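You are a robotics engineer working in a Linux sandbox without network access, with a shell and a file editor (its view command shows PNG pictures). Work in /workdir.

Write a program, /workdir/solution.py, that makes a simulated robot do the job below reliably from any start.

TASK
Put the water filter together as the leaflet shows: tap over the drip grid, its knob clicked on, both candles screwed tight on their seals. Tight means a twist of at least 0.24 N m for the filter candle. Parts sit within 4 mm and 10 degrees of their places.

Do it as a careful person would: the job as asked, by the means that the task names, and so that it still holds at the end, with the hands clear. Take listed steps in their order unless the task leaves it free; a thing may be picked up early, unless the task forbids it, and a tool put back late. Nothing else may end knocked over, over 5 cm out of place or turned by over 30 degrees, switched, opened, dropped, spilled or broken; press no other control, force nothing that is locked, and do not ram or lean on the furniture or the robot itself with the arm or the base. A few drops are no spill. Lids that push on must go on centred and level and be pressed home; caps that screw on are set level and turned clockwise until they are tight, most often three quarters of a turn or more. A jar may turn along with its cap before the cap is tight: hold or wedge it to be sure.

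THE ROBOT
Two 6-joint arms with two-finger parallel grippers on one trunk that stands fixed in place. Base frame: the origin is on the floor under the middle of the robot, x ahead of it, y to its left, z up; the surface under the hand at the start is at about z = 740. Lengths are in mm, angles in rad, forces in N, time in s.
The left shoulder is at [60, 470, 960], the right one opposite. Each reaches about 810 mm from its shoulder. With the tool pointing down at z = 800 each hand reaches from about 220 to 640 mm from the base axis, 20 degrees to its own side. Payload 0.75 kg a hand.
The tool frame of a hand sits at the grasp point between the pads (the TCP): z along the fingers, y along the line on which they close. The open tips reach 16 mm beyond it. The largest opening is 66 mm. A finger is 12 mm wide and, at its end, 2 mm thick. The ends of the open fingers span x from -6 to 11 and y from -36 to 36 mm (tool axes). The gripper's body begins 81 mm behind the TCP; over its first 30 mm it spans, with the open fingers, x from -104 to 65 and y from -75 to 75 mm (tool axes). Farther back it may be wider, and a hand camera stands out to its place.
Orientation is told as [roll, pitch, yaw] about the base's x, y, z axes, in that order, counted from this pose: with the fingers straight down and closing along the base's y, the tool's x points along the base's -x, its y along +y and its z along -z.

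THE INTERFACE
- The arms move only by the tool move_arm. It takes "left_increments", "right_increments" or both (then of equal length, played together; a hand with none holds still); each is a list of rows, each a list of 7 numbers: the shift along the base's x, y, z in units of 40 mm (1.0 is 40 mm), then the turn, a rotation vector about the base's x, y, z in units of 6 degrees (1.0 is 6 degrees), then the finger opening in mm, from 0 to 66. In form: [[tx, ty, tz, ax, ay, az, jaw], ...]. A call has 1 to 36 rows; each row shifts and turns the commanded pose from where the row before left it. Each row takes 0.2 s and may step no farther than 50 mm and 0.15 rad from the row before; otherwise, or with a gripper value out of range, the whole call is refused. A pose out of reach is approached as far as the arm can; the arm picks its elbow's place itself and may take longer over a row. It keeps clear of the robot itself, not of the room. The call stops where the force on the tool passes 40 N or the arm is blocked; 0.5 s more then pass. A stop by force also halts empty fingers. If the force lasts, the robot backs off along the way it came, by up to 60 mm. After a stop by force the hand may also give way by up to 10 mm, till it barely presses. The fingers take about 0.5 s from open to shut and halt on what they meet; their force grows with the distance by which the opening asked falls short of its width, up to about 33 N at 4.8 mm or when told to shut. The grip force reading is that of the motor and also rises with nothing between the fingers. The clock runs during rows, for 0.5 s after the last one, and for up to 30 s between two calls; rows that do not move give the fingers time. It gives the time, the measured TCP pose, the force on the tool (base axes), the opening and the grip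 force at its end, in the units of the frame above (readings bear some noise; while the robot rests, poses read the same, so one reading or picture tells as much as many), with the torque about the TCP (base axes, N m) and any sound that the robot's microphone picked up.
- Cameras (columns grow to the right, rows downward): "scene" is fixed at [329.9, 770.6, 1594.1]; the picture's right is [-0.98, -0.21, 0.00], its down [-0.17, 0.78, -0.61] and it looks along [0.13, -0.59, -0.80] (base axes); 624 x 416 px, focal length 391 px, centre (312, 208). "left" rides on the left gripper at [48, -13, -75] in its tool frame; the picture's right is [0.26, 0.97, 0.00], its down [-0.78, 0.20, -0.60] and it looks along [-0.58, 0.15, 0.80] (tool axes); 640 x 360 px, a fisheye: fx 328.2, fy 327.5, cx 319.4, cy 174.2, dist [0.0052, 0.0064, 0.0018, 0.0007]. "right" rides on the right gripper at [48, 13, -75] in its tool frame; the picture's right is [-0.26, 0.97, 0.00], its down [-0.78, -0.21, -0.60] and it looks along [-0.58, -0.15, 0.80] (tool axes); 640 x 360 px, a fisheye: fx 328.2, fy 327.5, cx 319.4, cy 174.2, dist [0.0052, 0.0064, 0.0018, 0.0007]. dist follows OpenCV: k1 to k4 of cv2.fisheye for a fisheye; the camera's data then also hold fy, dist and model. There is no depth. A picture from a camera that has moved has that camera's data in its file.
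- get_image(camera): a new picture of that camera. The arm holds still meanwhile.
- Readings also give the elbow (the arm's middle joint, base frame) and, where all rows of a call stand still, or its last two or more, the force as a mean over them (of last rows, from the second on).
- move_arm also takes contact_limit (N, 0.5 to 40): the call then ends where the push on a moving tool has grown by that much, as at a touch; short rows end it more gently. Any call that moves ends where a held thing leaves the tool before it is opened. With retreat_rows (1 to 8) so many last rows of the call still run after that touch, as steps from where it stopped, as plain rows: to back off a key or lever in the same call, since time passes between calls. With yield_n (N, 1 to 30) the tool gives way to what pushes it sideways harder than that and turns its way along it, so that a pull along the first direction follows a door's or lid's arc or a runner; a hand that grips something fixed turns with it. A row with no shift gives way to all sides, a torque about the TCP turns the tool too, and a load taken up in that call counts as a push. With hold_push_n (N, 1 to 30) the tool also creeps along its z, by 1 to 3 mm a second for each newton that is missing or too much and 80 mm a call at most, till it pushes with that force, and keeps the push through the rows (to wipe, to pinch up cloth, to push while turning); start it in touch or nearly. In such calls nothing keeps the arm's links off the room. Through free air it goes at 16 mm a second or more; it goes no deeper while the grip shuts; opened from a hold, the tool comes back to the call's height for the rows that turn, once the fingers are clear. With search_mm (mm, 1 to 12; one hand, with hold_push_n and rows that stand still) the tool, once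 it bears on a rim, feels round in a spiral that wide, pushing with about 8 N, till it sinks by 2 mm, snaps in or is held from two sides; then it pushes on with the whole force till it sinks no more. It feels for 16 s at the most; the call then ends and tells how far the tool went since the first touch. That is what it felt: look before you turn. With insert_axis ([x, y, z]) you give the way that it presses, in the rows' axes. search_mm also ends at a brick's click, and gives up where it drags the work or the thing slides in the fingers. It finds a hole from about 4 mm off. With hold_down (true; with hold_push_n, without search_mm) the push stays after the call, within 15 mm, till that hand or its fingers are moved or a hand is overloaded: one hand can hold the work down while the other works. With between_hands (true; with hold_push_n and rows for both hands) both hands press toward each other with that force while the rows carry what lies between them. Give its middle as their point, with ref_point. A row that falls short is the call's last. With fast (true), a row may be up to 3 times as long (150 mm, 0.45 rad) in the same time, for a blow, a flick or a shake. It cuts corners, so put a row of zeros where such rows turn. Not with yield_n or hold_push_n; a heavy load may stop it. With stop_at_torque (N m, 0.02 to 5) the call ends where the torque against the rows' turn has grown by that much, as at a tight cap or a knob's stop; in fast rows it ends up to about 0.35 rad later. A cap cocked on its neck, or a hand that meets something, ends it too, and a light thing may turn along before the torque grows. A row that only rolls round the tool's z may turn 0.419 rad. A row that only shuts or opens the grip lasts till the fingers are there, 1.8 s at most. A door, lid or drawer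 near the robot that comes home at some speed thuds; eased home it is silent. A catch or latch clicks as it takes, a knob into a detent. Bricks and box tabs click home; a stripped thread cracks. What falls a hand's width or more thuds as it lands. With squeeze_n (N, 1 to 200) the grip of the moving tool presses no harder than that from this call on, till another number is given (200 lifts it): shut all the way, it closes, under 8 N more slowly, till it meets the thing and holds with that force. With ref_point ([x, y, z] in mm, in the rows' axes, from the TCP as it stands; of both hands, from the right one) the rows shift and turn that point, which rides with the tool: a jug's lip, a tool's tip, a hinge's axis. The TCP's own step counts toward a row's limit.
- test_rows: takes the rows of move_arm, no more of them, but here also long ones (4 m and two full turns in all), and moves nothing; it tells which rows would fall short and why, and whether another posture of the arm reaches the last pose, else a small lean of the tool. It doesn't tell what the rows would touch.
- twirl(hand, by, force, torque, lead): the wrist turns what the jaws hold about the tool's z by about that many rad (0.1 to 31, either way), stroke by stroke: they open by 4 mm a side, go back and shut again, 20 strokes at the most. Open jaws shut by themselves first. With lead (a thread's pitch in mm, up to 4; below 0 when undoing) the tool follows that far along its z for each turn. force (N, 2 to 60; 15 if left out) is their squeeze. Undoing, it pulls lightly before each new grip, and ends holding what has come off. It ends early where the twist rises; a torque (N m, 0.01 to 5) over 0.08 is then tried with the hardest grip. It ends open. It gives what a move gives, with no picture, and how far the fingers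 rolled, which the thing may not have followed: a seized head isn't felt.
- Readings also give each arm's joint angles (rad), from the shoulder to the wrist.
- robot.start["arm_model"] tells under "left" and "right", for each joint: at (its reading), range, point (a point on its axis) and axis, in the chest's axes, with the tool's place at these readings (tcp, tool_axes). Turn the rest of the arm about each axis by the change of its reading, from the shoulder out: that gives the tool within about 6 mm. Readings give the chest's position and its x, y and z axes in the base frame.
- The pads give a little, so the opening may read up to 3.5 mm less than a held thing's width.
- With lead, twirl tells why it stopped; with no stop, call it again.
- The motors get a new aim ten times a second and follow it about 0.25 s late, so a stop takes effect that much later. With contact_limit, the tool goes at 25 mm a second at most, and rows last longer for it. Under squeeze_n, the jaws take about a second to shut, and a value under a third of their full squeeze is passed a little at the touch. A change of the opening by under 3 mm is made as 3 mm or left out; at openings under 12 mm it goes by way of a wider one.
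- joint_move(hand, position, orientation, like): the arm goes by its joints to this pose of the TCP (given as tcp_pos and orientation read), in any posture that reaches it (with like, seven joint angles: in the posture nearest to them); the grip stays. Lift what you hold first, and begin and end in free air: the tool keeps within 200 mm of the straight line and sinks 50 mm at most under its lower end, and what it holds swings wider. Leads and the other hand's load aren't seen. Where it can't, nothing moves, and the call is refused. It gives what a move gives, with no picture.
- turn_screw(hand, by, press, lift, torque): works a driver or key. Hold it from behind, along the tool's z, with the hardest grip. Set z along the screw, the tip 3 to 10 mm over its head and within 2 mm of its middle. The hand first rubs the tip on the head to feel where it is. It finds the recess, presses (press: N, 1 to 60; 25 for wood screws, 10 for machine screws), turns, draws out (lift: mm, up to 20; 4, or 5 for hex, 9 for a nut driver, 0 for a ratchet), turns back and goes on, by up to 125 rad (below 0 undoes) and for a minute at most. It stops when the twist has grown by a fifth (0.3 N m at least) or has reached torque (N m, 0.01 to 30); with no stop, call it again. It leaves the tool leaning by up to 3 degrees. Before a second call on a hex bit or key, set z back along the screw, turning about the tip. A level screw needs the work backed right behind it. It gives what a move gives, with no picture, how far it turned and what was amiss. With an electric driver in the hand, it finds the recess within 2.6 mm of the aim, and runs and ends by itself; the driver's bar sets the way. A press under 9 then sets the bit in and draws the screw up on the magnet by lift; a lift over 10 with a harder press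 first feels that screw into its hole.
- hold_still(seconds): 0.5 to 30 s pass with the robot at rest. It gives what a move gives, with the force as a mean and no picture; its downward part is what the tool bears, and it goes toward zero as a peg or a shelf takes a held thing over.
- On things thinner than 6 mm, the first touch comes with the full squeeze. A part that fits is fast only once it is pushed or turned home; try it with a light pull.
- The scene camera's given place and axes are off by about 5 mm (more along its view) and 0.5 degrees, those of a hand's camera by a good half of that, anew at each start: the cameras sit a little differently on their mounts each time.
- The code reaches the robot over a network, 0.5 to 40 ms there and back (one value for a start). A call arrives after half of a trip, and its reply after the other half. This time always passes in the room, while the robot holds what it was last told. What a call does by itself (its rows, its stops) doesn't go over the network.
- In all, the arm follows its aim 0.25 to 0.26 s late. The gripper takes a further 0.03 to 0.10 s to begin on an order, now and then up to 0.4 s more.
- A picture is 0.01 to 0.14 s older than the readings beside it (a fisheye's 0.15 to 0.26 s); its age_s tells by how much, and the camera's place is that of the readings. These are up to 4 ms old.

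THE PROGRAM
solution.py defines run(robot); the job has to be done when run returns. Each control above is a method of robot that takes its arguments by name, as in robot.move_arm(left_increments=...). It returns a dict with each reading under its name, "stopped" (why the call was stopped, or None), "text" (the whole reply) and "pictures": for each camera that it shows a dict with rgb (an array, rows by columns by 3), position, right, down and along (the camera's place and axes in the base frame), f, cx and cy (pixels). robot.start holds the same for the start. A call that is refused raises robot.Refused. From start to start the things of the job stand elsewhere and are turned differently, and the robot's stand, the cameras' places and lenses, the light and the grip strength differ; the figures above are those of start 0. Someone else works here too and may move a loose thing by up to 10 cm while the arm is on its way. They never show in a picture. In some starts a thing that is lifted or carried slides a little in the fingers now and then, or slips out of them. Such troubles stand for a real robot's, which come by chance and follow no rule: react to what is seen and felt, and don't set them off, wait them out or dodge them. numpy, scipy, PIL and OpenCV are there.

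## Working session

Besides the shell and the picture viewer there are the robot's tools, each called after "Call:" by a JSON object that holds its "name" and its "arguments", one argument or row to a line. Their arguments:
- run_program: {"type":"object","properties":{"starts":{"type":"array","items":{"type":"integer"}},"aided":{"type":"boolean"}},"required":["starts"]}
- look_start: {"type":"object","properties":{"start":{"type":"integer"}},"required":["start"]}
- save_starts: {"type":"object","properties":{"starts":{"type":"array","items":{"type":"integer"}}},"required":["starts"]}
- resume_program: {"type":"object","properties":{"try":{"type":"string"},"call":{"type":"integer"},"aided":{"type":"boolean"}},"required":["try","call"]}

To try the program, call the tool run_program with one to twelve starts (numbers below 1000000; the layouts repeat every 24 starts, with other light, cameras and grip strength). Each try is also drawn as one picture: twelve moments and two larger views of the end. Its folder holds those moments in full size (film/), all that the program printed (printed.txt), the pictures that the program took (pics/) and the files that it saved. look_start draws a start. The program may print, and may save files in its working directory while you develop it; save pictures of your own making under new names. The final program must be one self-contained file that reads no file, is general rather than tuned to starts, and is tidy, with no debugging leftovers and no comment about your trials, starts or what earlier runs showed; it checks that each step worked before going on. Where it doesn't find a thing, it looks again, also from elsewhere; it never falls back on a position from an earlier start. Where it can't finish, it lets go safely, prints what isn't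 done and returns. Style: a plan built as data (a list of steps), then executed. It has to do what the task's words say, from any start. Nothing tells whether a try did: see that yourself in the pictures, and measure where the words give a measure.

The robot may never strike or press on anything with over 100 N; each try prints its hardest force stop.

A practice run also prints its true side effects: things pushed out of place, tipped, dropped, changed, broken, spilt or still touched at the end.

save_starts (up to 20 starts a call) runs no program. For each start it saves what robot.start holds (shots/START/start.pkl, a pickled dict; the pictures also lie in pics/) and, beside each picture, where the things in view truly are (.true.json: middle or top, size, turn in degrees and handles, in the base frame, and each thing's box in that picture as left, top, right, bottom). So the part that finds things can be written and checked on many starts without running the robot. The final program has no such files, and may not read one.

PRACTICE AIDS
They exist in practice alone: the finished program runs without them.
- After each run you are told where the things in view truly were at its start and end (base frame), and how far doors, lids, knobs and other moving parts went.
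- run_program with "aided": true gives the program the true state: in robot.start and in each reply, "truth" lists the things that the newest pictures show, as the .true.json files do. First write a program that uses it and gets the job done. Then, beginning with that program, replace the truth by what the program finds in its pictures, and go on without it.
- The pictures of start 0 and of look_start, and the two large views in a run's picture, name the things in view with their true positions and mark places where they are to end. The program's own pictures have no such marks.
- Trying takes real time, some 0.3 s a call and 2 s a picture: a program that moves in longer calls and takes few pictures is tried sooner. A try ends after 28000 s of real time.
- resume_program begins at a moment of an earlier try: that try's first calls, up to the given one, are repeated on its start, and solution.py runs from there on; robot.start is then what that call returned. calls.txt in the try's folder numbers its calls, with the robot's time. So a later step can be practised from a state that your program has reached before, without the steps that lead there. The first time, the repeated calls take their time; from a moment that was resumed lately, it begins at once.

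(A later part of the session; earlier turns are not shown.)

View /tmp/ov.png

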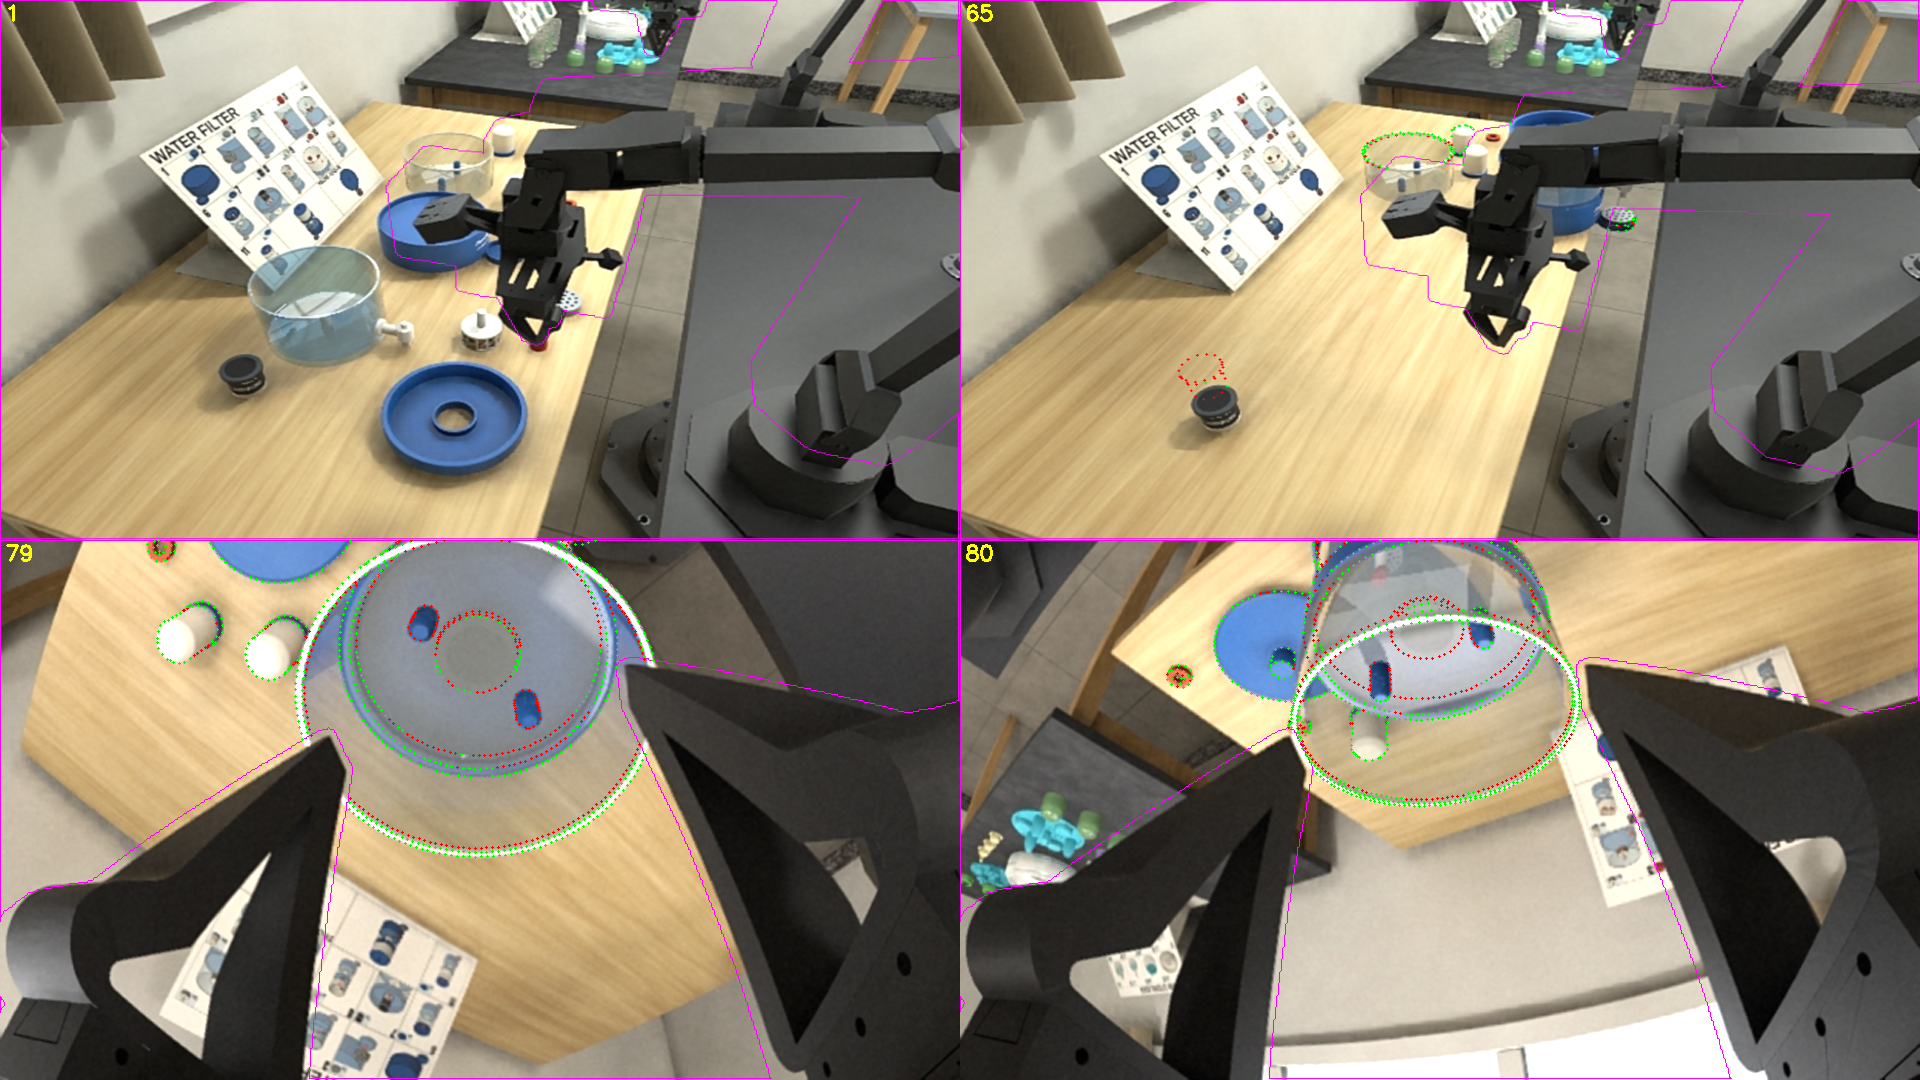

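View /workdir/runs/023_start19/film.png

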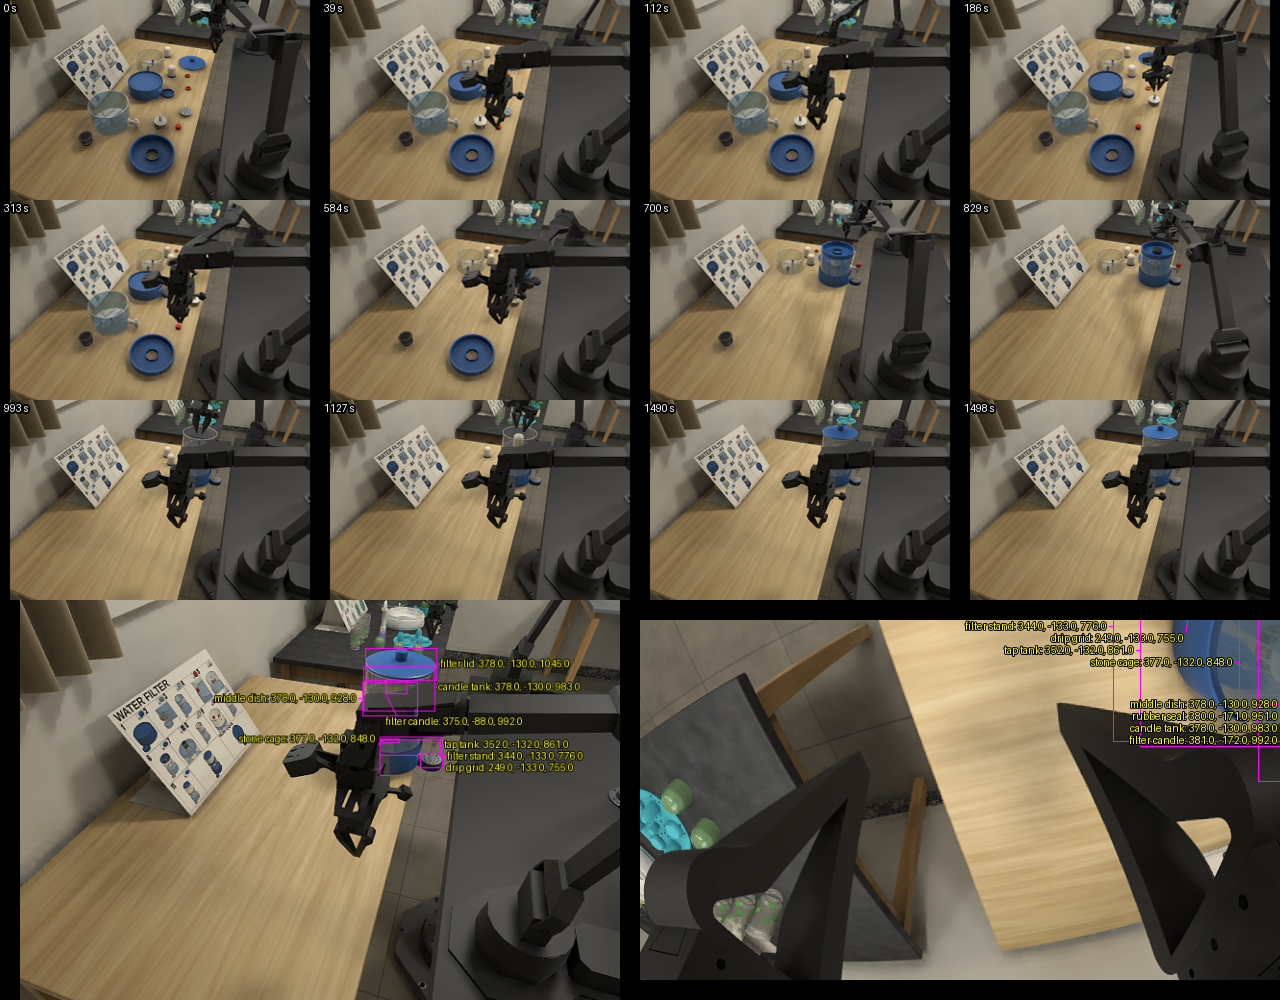

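```bash
cd /workdir && ls && wc -l src/*.py dev/*.py && cat src/a_geom.py src/b_shapes.py
```

```text
__pycache__
dev
pics
runs
shots
solution.py
src
start0
    87 src/a_geom.py
    77 src/b_shapes.py
   269 src/c_vision.py
   165 src/d_arm.py
   293 src/e_world.py
   167 src/f_find.py
   235 src/g_plan.py
   179 src/g_room.py
   226 src/h_moves.py
   185 src/i_skills.py
   266 src/j_job.py
    33 dev/arm.py
    63 dev/ba.py
    25 dev/base.py
    41 dev/calib.py
     8 dev/cl.py
    22 dev/col.py
     3 dev/common.py
    26 dev/ctl.py
    31 dev/ctl2.py
    37 dev/ctl3.py
    17 dev/e1.py
    29 dev/e2.py
    20 dev/e3.py
    26 dev/e4.py
    17 dev/e5.py
    11 dev/errm.py
    33 dev/errm2.py
    11 dev/errm3.py
    19 dev/errm4.py
    39 dev/errm5.py
    53 dev/fake.py
    47 dev/fing.py
    11 dev/fitall.py
    83 dev/harness.py
    32 dev/kin.py
     9 dev/look.py
    11 dev/mem.py
    17 dev/ov.py
     2 dev/r.py
    11 dev/rect.py
    23 dev/t.py
    25 dev/t2.py
    12 dev/t3.py
    19 dev/t4.py
    13 dev/t5.py
     7 dev/t6.py
     9 dev/t7.py
    10 dev/t8.py
    11 dev/tab.py
    18 dev/top.py
    26 dev/util.py
    44 dev/x1.py
    40 dev/x2.py
    31 dev/x3.py
    15 dev/y2.py
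    12 dev/y3.py
    22 dev/y4.py
    13 dev/yaw.py
    10 dev/zoom.py
  3296 total
"""Assembles the gravity water filter in the order of its leaflet, with two arms and three cameras."""
from collections import namedtuple
from itertools import product

import cv2
import numpy as np
from scipy.linalg import block_diag
from scipy.optimize import linear_sum_assignment
from scipy.spatial import cKDTree
from scipy.spatial.transform import Rotation

UP = np.array([0.0, 0.0, 1.0])
TABLE = 740.0


# ---------------------------------------------------------------- poses

def turn(w):
    return Rotation.from_rotvec(w).as_matrix()


def turn_of(R):
    return Rotation.from_matrix(R).as_rotvec()


def about_y(a):
    c, s = np.cos(a), np.sin(a)
    return np.array([[c, 0, s], [0, 1, 0], [-s, 0, c]])


def about_z(a):
    c, s = np.cos(a), np.sin(a)
    return np.array([[c, -s, 0], [s, c, 0], [0, 0, 1]])


def wrap(a):
    return (a + np.pi) % (2 * np.pi) - np.pi


def unit(v):
    return v / (np.linalg.norm(v, axis=-1, keepdims=True) + 1e-12)


def bearing(v):
    return float(np.arctan2(v[1], v[0]))


def level(a):
    return np.array([np.cos(a), np.sin(a), 0.0])


class Pose:
    """A rigid frame: origin p (mm) and axes R (columns)."""

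    def __init__(self, p=(0, 0, 0), R=None):
        self.p = np.array(p, float)
        self.R = np.eye(3) if R is None else np.array(R, float)

    def __matmul__(self, other):
        return Pose(self.p + self.R @ other.p, self.R @ other.R)

    def inv(self):
        return Pose(-self.R.T @ self.p, self.R.T)

    def out(self, points):
        return np.asarray(points, float) @ self.R.T + self.p

    def into(self, points):
        return (np.asarray(points, float) - self.p) @ self.R

    def moved(self, shift, w=(0, 0, 0)):
        return Pose(self.p + shift, turn(w) @ self.R)

    def up(self, height):
        return Pose(self.p + height * UP, self.R)

    def to(self, other):
        """Shift and rotation vector that lead from this pose to the other."""
        return np.r_[other.p - self.p, turn_of(other.R @ self.R.T)]

    @property
    def yaw(self):
        return bearing(self.R[:, 0])

    @property
    def tilt(self):
        return float(np.arccos(np.clip(self.R[2, 2], -1, 1)))


# ---------------------------------------------------------------- the parts' shapes

BLUE, WHITE, GREY, BLACK = (45, 80, 140), (195, 190, 180), (140, 143, 148), (36, 36, 36)
RED, ORANGE, WOOD, ICE, GLASS = (160, 38, 32), (175, 62, 35), (175, 145, 98), (135, 155, 168), (195, 195, 188)

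# A solid of revolution. Its profile lists (radius, height, shows as a crease) from the top outward and down.
Solid = namedtuple("Solid", "colour profile at clear", defaults=((0.0, 0.0), False))

TAP, STUD = 128.3, 42.0
STUD_PROFILE = [(0, 41.4, 0), (4.6, 41.4, 0), (7.3, 36, 0), (7.3, 11, 1), (0, 11, 0)]

# A part's frame has its origin in the middle of its foot, and x towards its tray, tap or stud.
SHAPES = {
    "stand": [
        Solid(BLUE, [(0, 59, 0), (91, 59, 1), (91, 70, 1), (94, 70, 1), (94, 1, 1), (0, 1, 0)]),
        Solid(BLUE, [(0, 4.2, 0), (31.3, 4.2, 1), (31.3, 14.2, 1), (34.6, 14.2, 1), (34.6, 1, 1), (0, 1, 0)], (TAP, 0))],
    "grid": [Solid(GREY, [(0, 17, 0), (29.8, 17, 1), (29.8, 1, 1), (0, 1, 0)])],
    "tap tank": [
        Solid(ICE, [(85, 113, 1), (85, 117, 1), (88.4, 117, 1), (88.4, 113, 1), (85, 113, 0)]),
        Solid(WHITE, [(0, 57.5, 0), (3.6, 57.5, 0), (5, 55, 0), (5, 47.2, 0), (12, 47.2, 1), (12, 23.5, 1),
                      (6, 23.5, 0), (6, 6, 1), (0, 6, 0)], (TAP, 0)),
        Solid(WHITE, [(0, 33.2, 0), (3, 33.2, 0), (4.4, 30.6, 0), (4.4, 18, 0), (0, 18, 0)]),
        Solid(ICE, [(0, 4, 0), (85, 4, 0), (85, 113, 0), (88, 113, 0), (88, 0, 0), (0, 0, 0)], clear=True)],
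    "knob": [Solid(RED, [(0, 16, 0), (13, 16, 1), (13, 1, 1), (0, 1, 0)])],
    "cage": [Solid(WHITE, [(0, 66.8, 0), (6.9, 66.8, 1), (6.9, 32.6, 0), (29, 32.6, 1), (29, 1, 1), (0, 1, 0)])],
    "dish": [Solid(BLUE, [(24.3, 0.5, 1), (24.3, 15.8, 1), (28, 15.8, 1), (28, 12.3, 0), (82.6, 12.3, 1), (82.6, 31.2, 1),
                          (89.6, 31.2, 1), (89.6, 7.6, 1), (82.2, 7.6, 0), (82.2, 0.5, 0), (24.3, 0.5, 0)])],
    "cartridge": [Solid(BLACK, [(0, 49, 0), (26.8, 49, 1), (26.8, 43.8, 1), (22.7, 43.8, 0), (22.7, 1, 0), (0, 1, 0)])],
    "candle tank": [
        Solid(GLASS, [(85, 91.3, 1), (85, 95, 1), (88.6, 95, 1), (88.6, 91.3, 1), (85, 91.3, 0)]),
        Solid(BLUE, STUD_PROFILE, (STUD, 0)),
        Solid(BLUE, STUD_PROFILE, (-STUD, 0)),
        Solid(GLASS, [(0, 11, 0), (85, 11, 0), (85, 91, 0), (88, 91, 0), (88, 0, 0), (0, 0, 0)], clear=True)],
    "seal": [Solid(ORANGE, [(8.7, 0.5, 1), (8.7, 9, 1), (16.9, 9, 1), (16.9, 0.5, 1), (8.7, 0.5, 0)])],
    "candle": [
        Solid(WHITE, [(0, 71.1, 0), (14, 71.1, 0), (18, 68.9, 0), (21.2, 65.4, 0), (24.6, 60.2, 0), (24.6, 9.7, 0),
                      (0, 9.7, 0)]),
        Solid(BLUE, [(24.6, 9.7, 1), (27, 9.7, 0), (27, 1, 1), (0, 1, 0)])],
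    "lid": [Solid(BLUE, [(0, 44.8, 0), (14, 44.8, 1), (14, 19.3, 1), (88, 13.2, 0), (89.9, 11.6, 0), (89.9, 9.8, 1),
                         (83.9, 9.8, 0), (83.9, 1, 0), (0, 1, 0)])],
}
RADIUS = {kind: max(c[0] for s in shape for c in s.profile) for kind, shape in SHAPES.items()}
EXTENT = {kind: max(abs(s.at[0]) + c[0] for s in shape for c in s.profile) for kind, shape in SHAPES.items()}
HEIGHT = {kind: max(c[1] for s in shape for c in s.profile) for kind, shape in SHAPES.items()}


def kind_of(part):
    return part.rstrip(" 12")


def hull_points(kind):
    """Points that stake out a part's surface."""
    points = []
    for solid in SHAPES[kind]:
        rz = np.array(solid.profile, float)[:, :2]
        for a, b in zip(rz, rz[1:]):
            for r, z in np.linspace(a, b, int(np.linalg.norm(b - a) / 30) + 1, endpoint=False):
                t = np.linspace(0, 2 * np.pi, int(r / 3) + 1, endpoint=False)
                points.append(np.column_stack([solid.at[0] + r * np.cos(t), solid.at[1] + r * np.sin(t), z + 0 * t]))
    points = np.vstack(points)
    return points[np.unique(np.round(points / 9), axis=0, return_index=True)[1]]


def distance_to(kind, points):
    """Signed distance from points in a part's frame to its surface."""
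    best = np.full(len(points), np.inf)
    for solid in SHAPES[kind]:
        a = np.array(solid.profile, float)[:, :2]
        run = np.roll(a, -1, 0) - a
        d = np.column_stack([np.hypot(*(points[:, :2] - solid.at).T) + 1e-6, points[:, 2]])[:, None] - a
        t = np.clip((d * run).sum(2) / ((run * run).sum(1) + 1e-9), 0, 1)
        crossed = ((d[..., 1] < 0) != (d[..., 1] < run[:, 1])) & (d[..., 0] < d[..., 1] * run[:, 0] / (run[:, 1] + 1e-9))
        gap = np.linalg.norm(d - t[..., None] * run, axis=2).min(1)
        best = np.minimum(best, np.where(crossed.sum(1) % 2, -gap, gap))
    return best
```

```bash
cd /workdir && cat src/c_vision.py
```

```text
# ---------------------------------------------------------------- pictures

class View:
    """A picture with its lens and the pose of its camera (x right, y down, z along the view)."""

    def __init__(self, picture):
        self.rgb = cv2.GaussianBlur(np.asarray(picture["rgb"], np.float32), (0, 0), 0.6)
        self.f = np.array([picture["f"], picture.get("fy", picture["f"])], float)
        self.centre = np.array([picture["cx"], picture["cy"]], float) - 0.5
        self.dist = np.array(picture["dist"], float) if picture.get("model") == "fisheye" else None
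        axes = np.column_stack([picture["right"], picture["down"], picture["along"]])
        self.pose = Pose(picture["position"], Rotation.from_matrix(axes).as_matrix())
        self.free, self.camera = np.ones(self.rgb.shape[:2], np.uint8), None

    def lens(self, q):
        """Pixels of points that are given in the camera's frame."""
        if self.dist is None:
            return q[..., :2] / np.maximum(q[..., 2:], 1.0) * self.f + self.centre
        r = np.hypot(q[..., 0], q[..., 1]) + 1e-9
        t = np.arctan2(r, q[..., 2])
        k, u = self.dist, t * t
        bent = t * (1 + u * (k[0] + u * (k[1] + u * (k[2] + u * k[3]))))
        return q[..., :2] * (bent / r)[..., None] * self.f + self.centre

    def pixels(self, points):
        return self.lens(self.pose.into(points))

    def sample(self, image, uv, outside=None):
        """Values of an image at the pixels uv (rows by columns by 2)."""
        uv = np.clip(uv, -50, 5000).astype(np.float32)
        if outside is None:
            return cv2.remap(image, uv, None, cv2.INTER_LINEAR, borderMode=cv2.BORDER_REPLICATE)
        return cv2.remap(image, uv, None, cv2.INTER_NEAREST, borderMode=cv2.BORDER_CONSTANT, borderValue=outside)

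    def open_at(self, uv):
        """Whether these pixels lie in the picture and clear of the robot."""
        return self.sample(self.free, uv[None], 0)[0] > 0 if len(uv) else np.zeros(0, bool)


def outline(shape, eye, pitch):
    """Creases and contours of a shape as seen from eye, about one sample for each pitch (rad) of the view.

    A row holds point, tangent, a direction across the edge, solid, profile corner, and the face seen on either side.
    """
    rows = []
    for k, solid in enumerate(shape):
        if solid.clear:
            continue
        rz = np.array(solid.profile, float)[:, :2]
        run = np.diff(rz, axis=0)
        normal = unit(np.column_stack([-run[:, 1], run[:, 0]]))
        base = np.array([*solid.at, 0.0])
        e = eye - base
        far, side = np.hypot(e[0], e[1]), bearing(e)
        closed = np.allclose(rz[0], rz[-1])
        for i, (r, z) in enumerate(rz[:-1]):
            step = pitch * np.hypot(far, e[2] - z)
            if r > 0:
                a = np.linspace(0, 2 * np.pi, int(np.clip(2 * np.pi * r / step, 8, 160)), endpoint=False) + 0.1
                c, s = np.cos(a), np.sin(a)
                before, after = normal[i - 1] if i or closed else normal[i], normal[i]
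                facing = np.array([n[0] * (far * np.cos(a - side) - r) + n[1] * (e[2] - z) > 0 for n in (before, after)])
                convex = before[0] * after[1] - before[1] * after[0] < 0
                keep = (facing[0] != facing[1]) & convex | facing.all(0) & bool(solid.profile[i][2])
                contour = facing[0] != facing[1]
                along = np.where(facing[1][:, None], -unit(run[i]), unit(run[i - 1]))
                inner = np.where(facing[1], after[1], before[1])
                rows.append(np.column_stack([
                    base[0] + r * c, base[1] + r * s, z + 0 * c, -s, c, 0 * c,
                    along[:, 0] * c, along[:, 0] * s, along[:, 1],
                    k + 0 * c, i + 0 * c, inner, np.where(contour, np.nan, before[1])])[keep])
            n, length = normal[i], np.linalg.norm(run[i])
            cos = (r - n[1] / n[0] * (e[2] - z)) / max(far, 1e-6) if n[0] > 0.3 else 2
            if abs(cos) < 1 and length > 2.5:
                m = int(np.clip(length / step, 1, 16))
                t = np.tile((np.arange(m) + 0.5) / m, 2)
                a = side + np.repeat([-1, 1], m) * np.arccos(cos)
                c, s, d = np.cos(a), np.sin(a), run[i] / length
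                rr = r + t * run[i, 0]
                rows.append(np.column_stack([
                    base[0] + rr * c, base[1] + rr * s, z + t * run[i, 1], d[0] * c, d[0] * s, d[1] + 0 * c,
                    n[0] * c, n[0] * s, n[1] + 0 * c, k + 0 * c, i + t, n[1] + 0 * c, np.nan * c]))
    return np.vstack(rows)


def cast(shape, eye, rays, beyond):
    """Where rays from eye first meet the shape after the given distances: distance, and colour there."""
    best, colour = np.full(len(rays), np.inf), np.zeros((len(rays), 3))
    for solid in shape:
        rz = np.array(solid.profile, float)[:, :2]
        e = eye - np.array([*solid.at, 0.0])
        middle = np.array([0, 0, rz[:, 1].mean()]) - e
        ball = np.hypot(rz[:, 0], rz[:, 1] - rz[:, 1].mean()).max()
        near = np.flatnonzero(middle @ middle - (rays @ middle) ** 2 < ball * ball)
        if solid.clear or not len(near):
            continue
        d = rays[near]
        dd, ed, ee = (d[:, :2] ** 2).sum(1)[:, None], (d[:, :2] @ e[:2])[:, None], e[:2] @ e[:2]
        r0, z0, (dr, dz) = rz[:-1, 0], rz[:-1, 1], np.diff(rz, axis=0).T
        flat = np.abs(dz) < 1e-6
        slope = np.where(flat, 0, dr / np.where(flat, 1, dz))
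        u, v = r0 + slope * (e[2] - z0), slope * d[:, 2:]
        a, b, c = dd - v * v + 1e-12, ed - u * v, ee - u * u
        root = np.sqrt(np.maximum(b * b - a * c, 0))
        for sign in (-1, 1):
            t = np.where(flat, (z0 - e[2]) / (d[:, 2:] + 1e-12), (-b + sign * root) / a)
            r = np.sqrt(np.maximum(ee + t * (2 * ed + t * dd), 0))
            s = np.where(flat, (r - r0) / (dr + 1e-12), (e[2] + t * d[:, 2:] - z0) / (dz + 1e-12))
            t = np.where((flat | (root > 0)) & (s >= 0) & (s <= 1) & (t > beyond[near, None]), t, np.inf).min(1)
            nearer = near[t < best[near]]
            best[near] = np.minimum(best[near], t)
            colour[nearer] = solid.colour
    return best, colour


Edges = namedtuple("Edges", "points uv normal inside outside source")


def edges_of(view, bodies, index, pitch=0.013):
    """The visible edge samples of bodies[index], with the colours to expect on either side of them."""
    shape, pose = bodies[index]
    eye = view.pose.p
    o = outline(shape, pose.into(eye), pitch)
    o = o[view.open_at(view.pixels(pose.out(o[:, :3])))]
    points = pose.out(o[:, :3])
    depth = np.linalg.norm(points - eye, axis=1)
    rays = (points - eye) / depth[:, None]
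    uv = view.pixels(points)
    tangent = unit(view.pixels(pose.out(o[:, :3] + 0.1 * o[:, 3:6])) - uv)
    normal = np.column_stack([-tangent[:, 1], tangent[:, 0]])
    normal *= np.where(((view.pixels(pose.out(o[:, :3] + 0.1 * o[:, 6:9])) - uv) * normal).sum(1) < 0, -1, 1)[:, None]
    seen, back, behind = np.ones(len(o), bool), np.full(len(o), np.inf), np.tile(np.array(WOOD, float), (len(o), 1))
    for other, place in bodies if len(o) else ():
        start, ways = place.into(eye), rays @ place.R
        if (np.linalg.norm(np.cross(ways, start - 50 * UP), axis=1) > 175).all():
            continue
        seen &= cast(other, start, ways, 0 * depth)[0] > depth - 1.5
        t, colour = cast(other, start, ways, depth + 1.5)
        behind[t < back], back = colour[t < back], np.minimum(back, t)
    own = np.array([solid.colour for solid in shape], float)[o[:, 9].astype(int)]
    crease = np.isfinite(o[:, 12])
    inside = own * (0.7 + 0.3 * o[:, 11:12])
    outside = np.where(crease[:, None], own * (0.7 + 0.3 * np.nan_to_num(o[:, 12:13])), behind)
    return Edges(*(a[seen] for a in (o[:, :3], uv, normal, inside, outside, o[:, 9:11])))


def responses(view, e, span):
    """How well each place within span pixels across an edge sample looks like that edge, and the gradient there."""
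    t = np.arange(-span - 2, span + 3)
    line = e.uv[:, None] + t[None, :, None] * e.normal[:, None]
    aside = e.normal[:, None, ::-1] * [-1.5, 1.5]
    p = sum(view.sample(view.rgb, line + k * aside) for k in (-1, 0, 1)) / 3
    gradient = np.linalg.norm(p[:, 3:-1] - p[:, 1:-3], axis=2)
    strength = (gradient / (p[:, 2:-2].mean(2) + 25)) ** 2
    log = np.log(p + 10)
    seen, want = log[:, 4:] - log[:, :-4], (np.log(e.outside + 10) - np.log(e.inside + 10))[:, None]
    light, want_light = seen.mean(2), want.mean(2)
    hue, want_hue = seen - light[..., None], want - want_light[..., None]
    size = (want_hue ** 2).sum(2)
    agree = np.where(size > 0.02, np.clip((hue * want_hue).sum(2) / (0.25 * size + 1e-9), 0.02, 1),
                     np.exp(-(hue ** 2).sum(2) / 0.1))
    agree *= np.where((np.abs(want_light) > np.where(size > 0.02, 0.6, 0.15)) & (light * want_light < 0), 0.25, 1)
    free = view.sample(view.free, line[:, 2:-2], 0)
    return strength / (strength + 0.08 ** 2) * agree * free, gradient


def peaks(view, e, span, count=3):
    """The best candidates for each edge sample: offsets along its normal (pixels) and their strengths."""
    score, g = responses(view, e, span)
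    a, b, c = g[:, :-2], g[:, 1:-1], g[:, 2:]
    score = np.where((b > a) & (b >= c), score[:, 1:-1], 0)
    offset = np.arange(1 - span, span) + np.clip(0.5 * (a - c) / (a - 2 * b + c - 1e-6), -0.5, 0.5)
    best = np.argsort(-score, axis=1)[:, :count]
    return np.take_along_axis(offset, best, 1), np.take_along_axis(score, best, 1)


def likeliest(offsets, strengths, shift, sigma):
    """For edge samples now shifted so far: the residual towards their candidates, and its weight (0 to 1)."""
    r = offsets - shift[..., None]
    w = strengths * np.exp(-0.5 * (r / sigma) ** 2)
    total = w.sum(-1)
    return (w * r).sum(-1) / (total + 1e-9), total / (total + 0.15)


def twist_jacobian(view, q, normal):
    """How far points q (camera frame) move along their image normals for a shift and a turn in that frame."""
    uv = view.lens(q)
    g = np.column_stack([((view.lens(q + 0.01 * d) - uv) * normal).sum(1) / 0.01 for d in np.eye(3)])
    return np.hstack([g, np.cross(q, g)])


# ---------------------------------------------------------------- the hands in a picture

# Edges of one finger (ends, where to sample, which side is dark), and convex pieces of it; y counts from its pad.
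FINGER_EDGES = [((8.41, -0.06, 16), (-1.31, -0.06, 16), np.linspace(0.25, 0.75, 4), 1),
                ((-1.31, -0.06, 16), (-20.93, 5.38, -38), np.linspace(0.06, 0.9, 24), 1),
                ((8.41, 2.29, 16), (19.27, 25.46, -38), np.linspace(0.06, 0.85, 24), -1)]
FINGER_HULLS = [
    [(8.4, 0, 16), (-1.3, 0, 16), (8.4, 2.3, 16), (-21, 5.4, -38), (19.3, 5.4, -38), (19.3, 25.5, -38)],
    [(-21, 5.4, -38), (19, 5.4, -38), (19, 25.5, -38), (-35, 9, -76), (18, 9, -76), (18, 33, -76)],
    [(15.5 + 10.5 * np.cos(a), y, -50 + 10.5 * np.sin(a)) for a in np.arange(12) * np.pi / 6 for y in (6, 31)]]
PALM_HULLS = [[(x, y, z) for x in (-45, 65) for y in (-75, 75) for z in (-81, -135)],
              [(x, y, z) for x in (-115, -40) for y in (-35, 35) for z in (-75, -150)]]


def nominal_mount(side):
    along, right = np.array([-0.577, 0.153 * side, 0.802]), np.array([0.2565 * side, 0.9666, 0])
    axes = np.column_stack([right, np.cross(along, right), along])
    return Pose([48, -13 * side, -75], Rotation.from_matrix(axes).as_matrix())


def on_fingers(points, opening):
    """Points of one finger, on both fingers in the tool's frame."""
    return [(np.array(points, float) + [0, opening / 2, 0]) * [1, side, 1] for side in (-1, 1)]


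def finger_hulls(opening):
    return [hull for piece in FINGER_HULLS for hull in on_fingers(piece, opening)]


def limb_hull(a, b, radius):
    u = unit(np.cross(b - a, [0.3, 0.9, 0.1]))
    v = np.cross(unit(b - a), u)
    return np.array([end + radius * (np.cos(t) * u + np.sin(t) * v) for end in (a, b) for t in np.arange(8) * np.pi / 4])


def blank_out(view, hulls, margin):
    """Marks the picture as not free wherever these convex bodies cover it."""
    mask = np.ones_like(view.free)
    for hull in hulls:
        corners = view.pose.into(hull)
        if corners[:, 2].max() < 2:
            continue
        corners[:, 2] = np.maximum(corners[:, 2], 1.0)
        ring = corners[cv2.convexHull((corners[:, :2] / corners[:, 2:]).astype(np.float32), returnPoints=False)[:, 0]]
        dense = np.vstack([np.linspace(a, b, 8) for a, b in zip(unit(ring), unit(np.roll(ring, -1, 0)))]) * 1000
        cv2.fillPoly(mask, [np.round(np.clip(view.lens(dense), -9000, 9000)).astype(np.int32)], 0)
    view.free &= cv2.erode(mask, cv2.getStructuringElement(cv2.MORPH_ELLIPSE, (2 * margin + 1,) * 2))


def fit_mount(view, mount, opening):
    """The pose of a hand's camera in its tool frame, from the outlines of the dark fingers."""
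    points, tangents = [], []
    for a, b, where, dark in FINGER_EDGES:
        for side, (p, q) in zip((-1, 1), on_fingers([a, b], opening)):
            points.append(p + where[:, None] * (q - p))
            tangents.append(np.tile(unit(q - p) * side * dark, (len(where), 1)))
    points, tangents, nominal = np.vstack(points), np.vstack(tangents), mount
    prior = np.diag(1 / np.array([2.5, 2.5, 2.5, 0.0035, 0.0035, 0.0035]) ** 2)
    for span in (22, 16, 8, 4, 3):
        uv = view.lens(mount.into(points))
        along = unit(view.lens(mount.into(points + 0.1 * tangents)) - uv)
        normal = np.column_stack([-along[:, 1], along[:, 0]])
        line = uv[:, None] + np.arange(-span - 2, span + 3)[None, :, None] * normal[:, None]
        light = sum(view.sample(view.rgb, line + k * along[:, None]) for k in (-2, 0, 2)).mean(2) / 3
        rise = light[:, 2:] - light[:, :-2]
        i = rise[:, 1:-1].argmax(1) + 1
        a, b, c = (rise[np.arange(len(i)), i + k] for k in (-1, 0, 1))
        found = uv + normal * (i - span - 1 + np.clip(0.5 * (a - c) / (a - 2 * b + c - 1e-9), -1, 1))[:, None]
        clear = (b > 12) & view.open_at(uv + 8 * normal) & view.open_at(uv - 8 * normal)
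        for k in range(6):
            q, scale = mount.into(points), max(0.3, span / 4 / (k + 1))
            r, J = ((view.lens(q) - found) * normal).sum(1), -twist_jacobian(view, q, normal)
            w, off = clear / (scale ** 2 + r * r), nominal.inv() @ mount
            d = -np.linalg.solve(J.T @ (J * w[:, None]) + prior, J.T @ (w * r) + prior @ np.r_[off.p, turn_of(off.R)])
            mount = mount @ Pose(d[:3], turn(d[3:]))
    return mount, float((clear & (np.abs(r) < 0.8)).mean())
```

```bash
cd /workdir && cat src/d_arm.py
```

```text
# ---------------------------------------------------------------- the arms

SIDES = {"left": 1.0, "right": -1.0}
UPPER, FORE, TOOL, BEND = 305.94, 300.0, 199.7, 0.1974
LOWEST = np.array([-2.9, -1.7, 0.42, -2.2, 0.3, -2.95])
HIGHEST = np.array([2.9, 1.19, 2.9, 2.2, 2.16, 2.95])
DOWN = np.diag([-1.0, 1.0, -1.0])
STIFFNESS = np.array([90.0, 140.0, 260.0, 40.0, 40.0, 13.0]) * 1000
FRICTION = np.array([3.0, 18.0, 9.0, 3.0, 3.5, 3.5]) / 1000
NOT_WORTH_MOVING = np.array([0.6, 1.2, 0.9, 1.8, 1.8, 2.5]) / 1000

Chain = namedtuple("Chain", "tool jacobian shoulder elbow wrist")


def shoulder_of(hand):
    return np.array([60.0, 470.0 * SIDES[hand], 960.0])


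def chain(hand, q):
    s, shoulder = -SIDES[hand], shoulder_of(hand)
    waist = about_z(s * q[0])
    elbow = shoulder + UPPER * waist @ about_y(q[1] + BEND)[:, 2]
    fore = waist @ about_y(q[1] + q[2]) @ about_z(s * q[3])
    wrist = elbow + FORE * fore[:, 2]
    R = fore @ about_y(q[4]) @ about_z(s * q[5])
    p = wrist + TOOL * R[:, 2]
    axes = np.array([s * UP, waist[:, 1], waist[:, 1], s * fore[:, 2], fore[:, 1], s * R[:, 2]])
    levers = p - np.array([shoulder, shoulder, elbow, wrist, wrist, wrist])
    return Chain(Pose(p, R), np.vstack([np.cross(axes, levers).T, axes.T]), shoulder, elbow, wrist)


def wrist_from_shoulder(hand, tool):
    return tool.p - TOOL * tool.R[:, 2] - shoulder_of(hand)


def joints_for(hand, tool):
    """Joint angles for a tool pose; where it is too far, those of the stretched arm."""
    s, w = -SIDES[hand], wrist_from_shoulder(hand, tool)
    bend = np.arccos(np.clip((w @ w - UPPER ** 2 - FORE ** 2) / (2 * UPPER * FORE), -1, 1))
    rise = np.arctan2(np.hypot(w[0], w[1]), w[2]) - np.arctan2(FORE * np.sin(bend), UPPER + FORE * np.cos(bend))
    M = (about_z(bearing(w)) @ about_y(rise + bend)).T @ tool.R
    return np.array([s * bearing(w), rise - BEND, bend + BEND, s * np.arctan2(M[1, 2], M[0, 2]),
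                     np.arccos(np.clip(M[2, 2], -1, 1)), s * np.arctan2(M[2, 1], -M[2, 0])])


def within_range(q):
    return bool(((q > LOWEST) & (q < HIGHEST)).all())


def tool_axes(heading, lean=0.0):
    """Fingers down, then tipped by lean towards the heading; they close across that heading."""
    return about_z(heading) @ about_y(-lean) @ DOWN


def gravity_levers(q):
    return np.array([0, np.sin(q[1] + BEND), np.sin(q[1] + q[2]), 0, np.sin(q[1] + q[2] + q[4]), 0])


def sag(q):
    """How far each joint rests beyond its command under the arm's own weight."""
    g = gravity_levers(q)
    return np.array([0, 0.017 * g[1] + 0.013 * g[2], 0.007 * g[2], 0, 0.003 * g[4], 0])


class Arm:
    """One arm in the terms of its own readings. It leads each joint's command by its sag and friction."""

    def __init__(self, robot, hand):
        self.robot, self.hand, self.partner = robot, hand, None
        self.q, self.sense, self.travelled = None, np.zeros(6), 0.0
        self.lead = np.array([-FRICTION, FRICTION])
        self.jaw, self.load, self.heard = 66.0, np.zeros(6), ""
        self.read(robot.start)
        self.guess_aim()

    def read(self, reply):
        get = lambda key: np.array(reply[f"{self.hand}_{key}"], float)
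        self.width, self.force, self.torque = float(get("width")), get("wrist_force"), get("wrist_torque")
        self.heard += str(reply.get("heard") or "")
        self.reading = Pose(get("tcp_pos"), Rotation.from_euler("xyz", get("orientation")).as_matrix() @ DOWN)
        self.stand_at(self.reading, np.delete(get("joint angles"), 2))

    def stand_at(self, reading, q):
        c = chain(self.hand, q)
        scale = np.array([10, 10, 10, 1000, 1000, 1000])
        A = np.vstack([c.jacobian * scale[:, None], 700 * np.eye(6)])
        q = q + np.linalg.lstsq(A, np.r_[c.tool.to(reading) * scale, np.zeros(6)], rcond=None)[0]
        if self.q is not None:
            self.sense = np.clip(self.sense + (q - self.q) / 0.002, -1, 1)
            self.travelled += np.abs(q - self.q).max()
        self.q = q

    def aim_for(self, q, sense=0, wrench=0):
        """The command that brings the joints to rest at q, moving in this sense and pushing with this wrench."""
        lead = self.lead.mean(0) + sense * (self.lead[1] - self.lead[0]) / 2
        give = chain(self.hand, q).jacobian.T @ (self.load + wrench) / STIFFNESS
        return chain(self.hand, q - sag(q) + lead + give).tool

    def guess_aim(self):
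        self.aim, self.aim_known = self.aim_for(self.q), False

    def reset(self, q):
        """Goes to these joint angles by a move that sets the command outright."""
        self.lead = np.array([-FRICTION, FRICTION])
        aim = self.aim_for(q)
        angles = Rotation.from_matrix(aim.R @ DOWN).as_euler("xyz")
        self.read(self.robot.joint_move(hand=self.hand, position=aim.p.tolist(), orientation=angles.tolist(),
                                        like=np.insert(q, 2, 0).tolist()))
        self.aim, self.aim_known = aim, True

    def play(self, rows, **options):
        """Runs rows; tells why they were stopped, if they were. A stop changes the commands of both arms."""
        for i in range(0, len(rows), 36):
            reply = self.robot.move_arm(**{f"{self.hand}_increments": rows[i:i + 36]}, **options)
            self.read(reply)
            if reply["stopped"]:
                self.partner.read(reply)
                self.partner.guess_aim()
            if reply["stopped"] or any("out of reach" in key for key in reply):
                self.guess_aim()
                break
        return reply["stopped"] or ""

    def send(self, aims, jaws=None, **options):
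        rows = []
        for aim, self.jaw in zip(aims, jaws or [self.jaw] * len(aims)):
            d = self.aim.to(aim)
            n = int(max(np.linalg.norm(d[:3]) / 49, np.linalg.norm(d[3:]) / 0.148)) + 1
            rows += [np.r_[d[:3] / n / 40, np.degrees(d[3:]) / n / 6, self.jaw].tolist()] * n
            self.aim = aim
        return self.play(rows, **options)

    def follow(self, path, wrench=None, learn=0.0):
        """Runs through these joint angles, a row for each; with a wrench the tool then keeps pushing with it."""
        at, sense, aims, aim = self.q.copy(), np.zeros(6), [], self.aim_for
        for q in path:
            moving = np.abs(q - at) > NOT_WORTH_MOVING
            sense, at = np.where(moving, np.sign(q - at), sense), np.where(moving, q, at)
            aims += [aim(at, sense)] if aims else [aim(self.q, 0.7 * sense), aim(at, sense)]
        if wrench is None:
            aims += [aims[-1], aim(at)]
        else:
            aims += [aim(at, sense, share * np.array(wrench)) for share in (0.25, 0.5, 0.75, 1, 1)]
        stopped = self.send(aims)
        if not stopped:
            miss = np.clip(at - self.q, -0.012, 0.012) * learn * np.abs(sense)
            self.lead += miss * np.where(sense == np.array([[-1], [1]]), 1.0, 0.6)
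        return stopped

    def roll(self, angle):
        """Turns the tool about its own axis, by the last joint alone."""
        n = int(abs(angle) / 0.41) + 1
        row = np.r_[0, 0, 0, self.aim.R[:, 2] * np.degrees(angle) / n / 6, self.jaw].tolist()
        self.aim = self.aim @ Pose(R=about_z(angle))
        return self.play([row] * n)

    def grip(self, opening, **options):
        self.jaw = float(opening)
        return self.send([self.aim] * 4, **options)

    def relax(self, opening):
        """Takes the strain off the joints, then opens the fingers."""
        return self.send([self.aim_for(self.q)] * 6, jaws=[self.jaw] * 2 + [opening] * 4)
```

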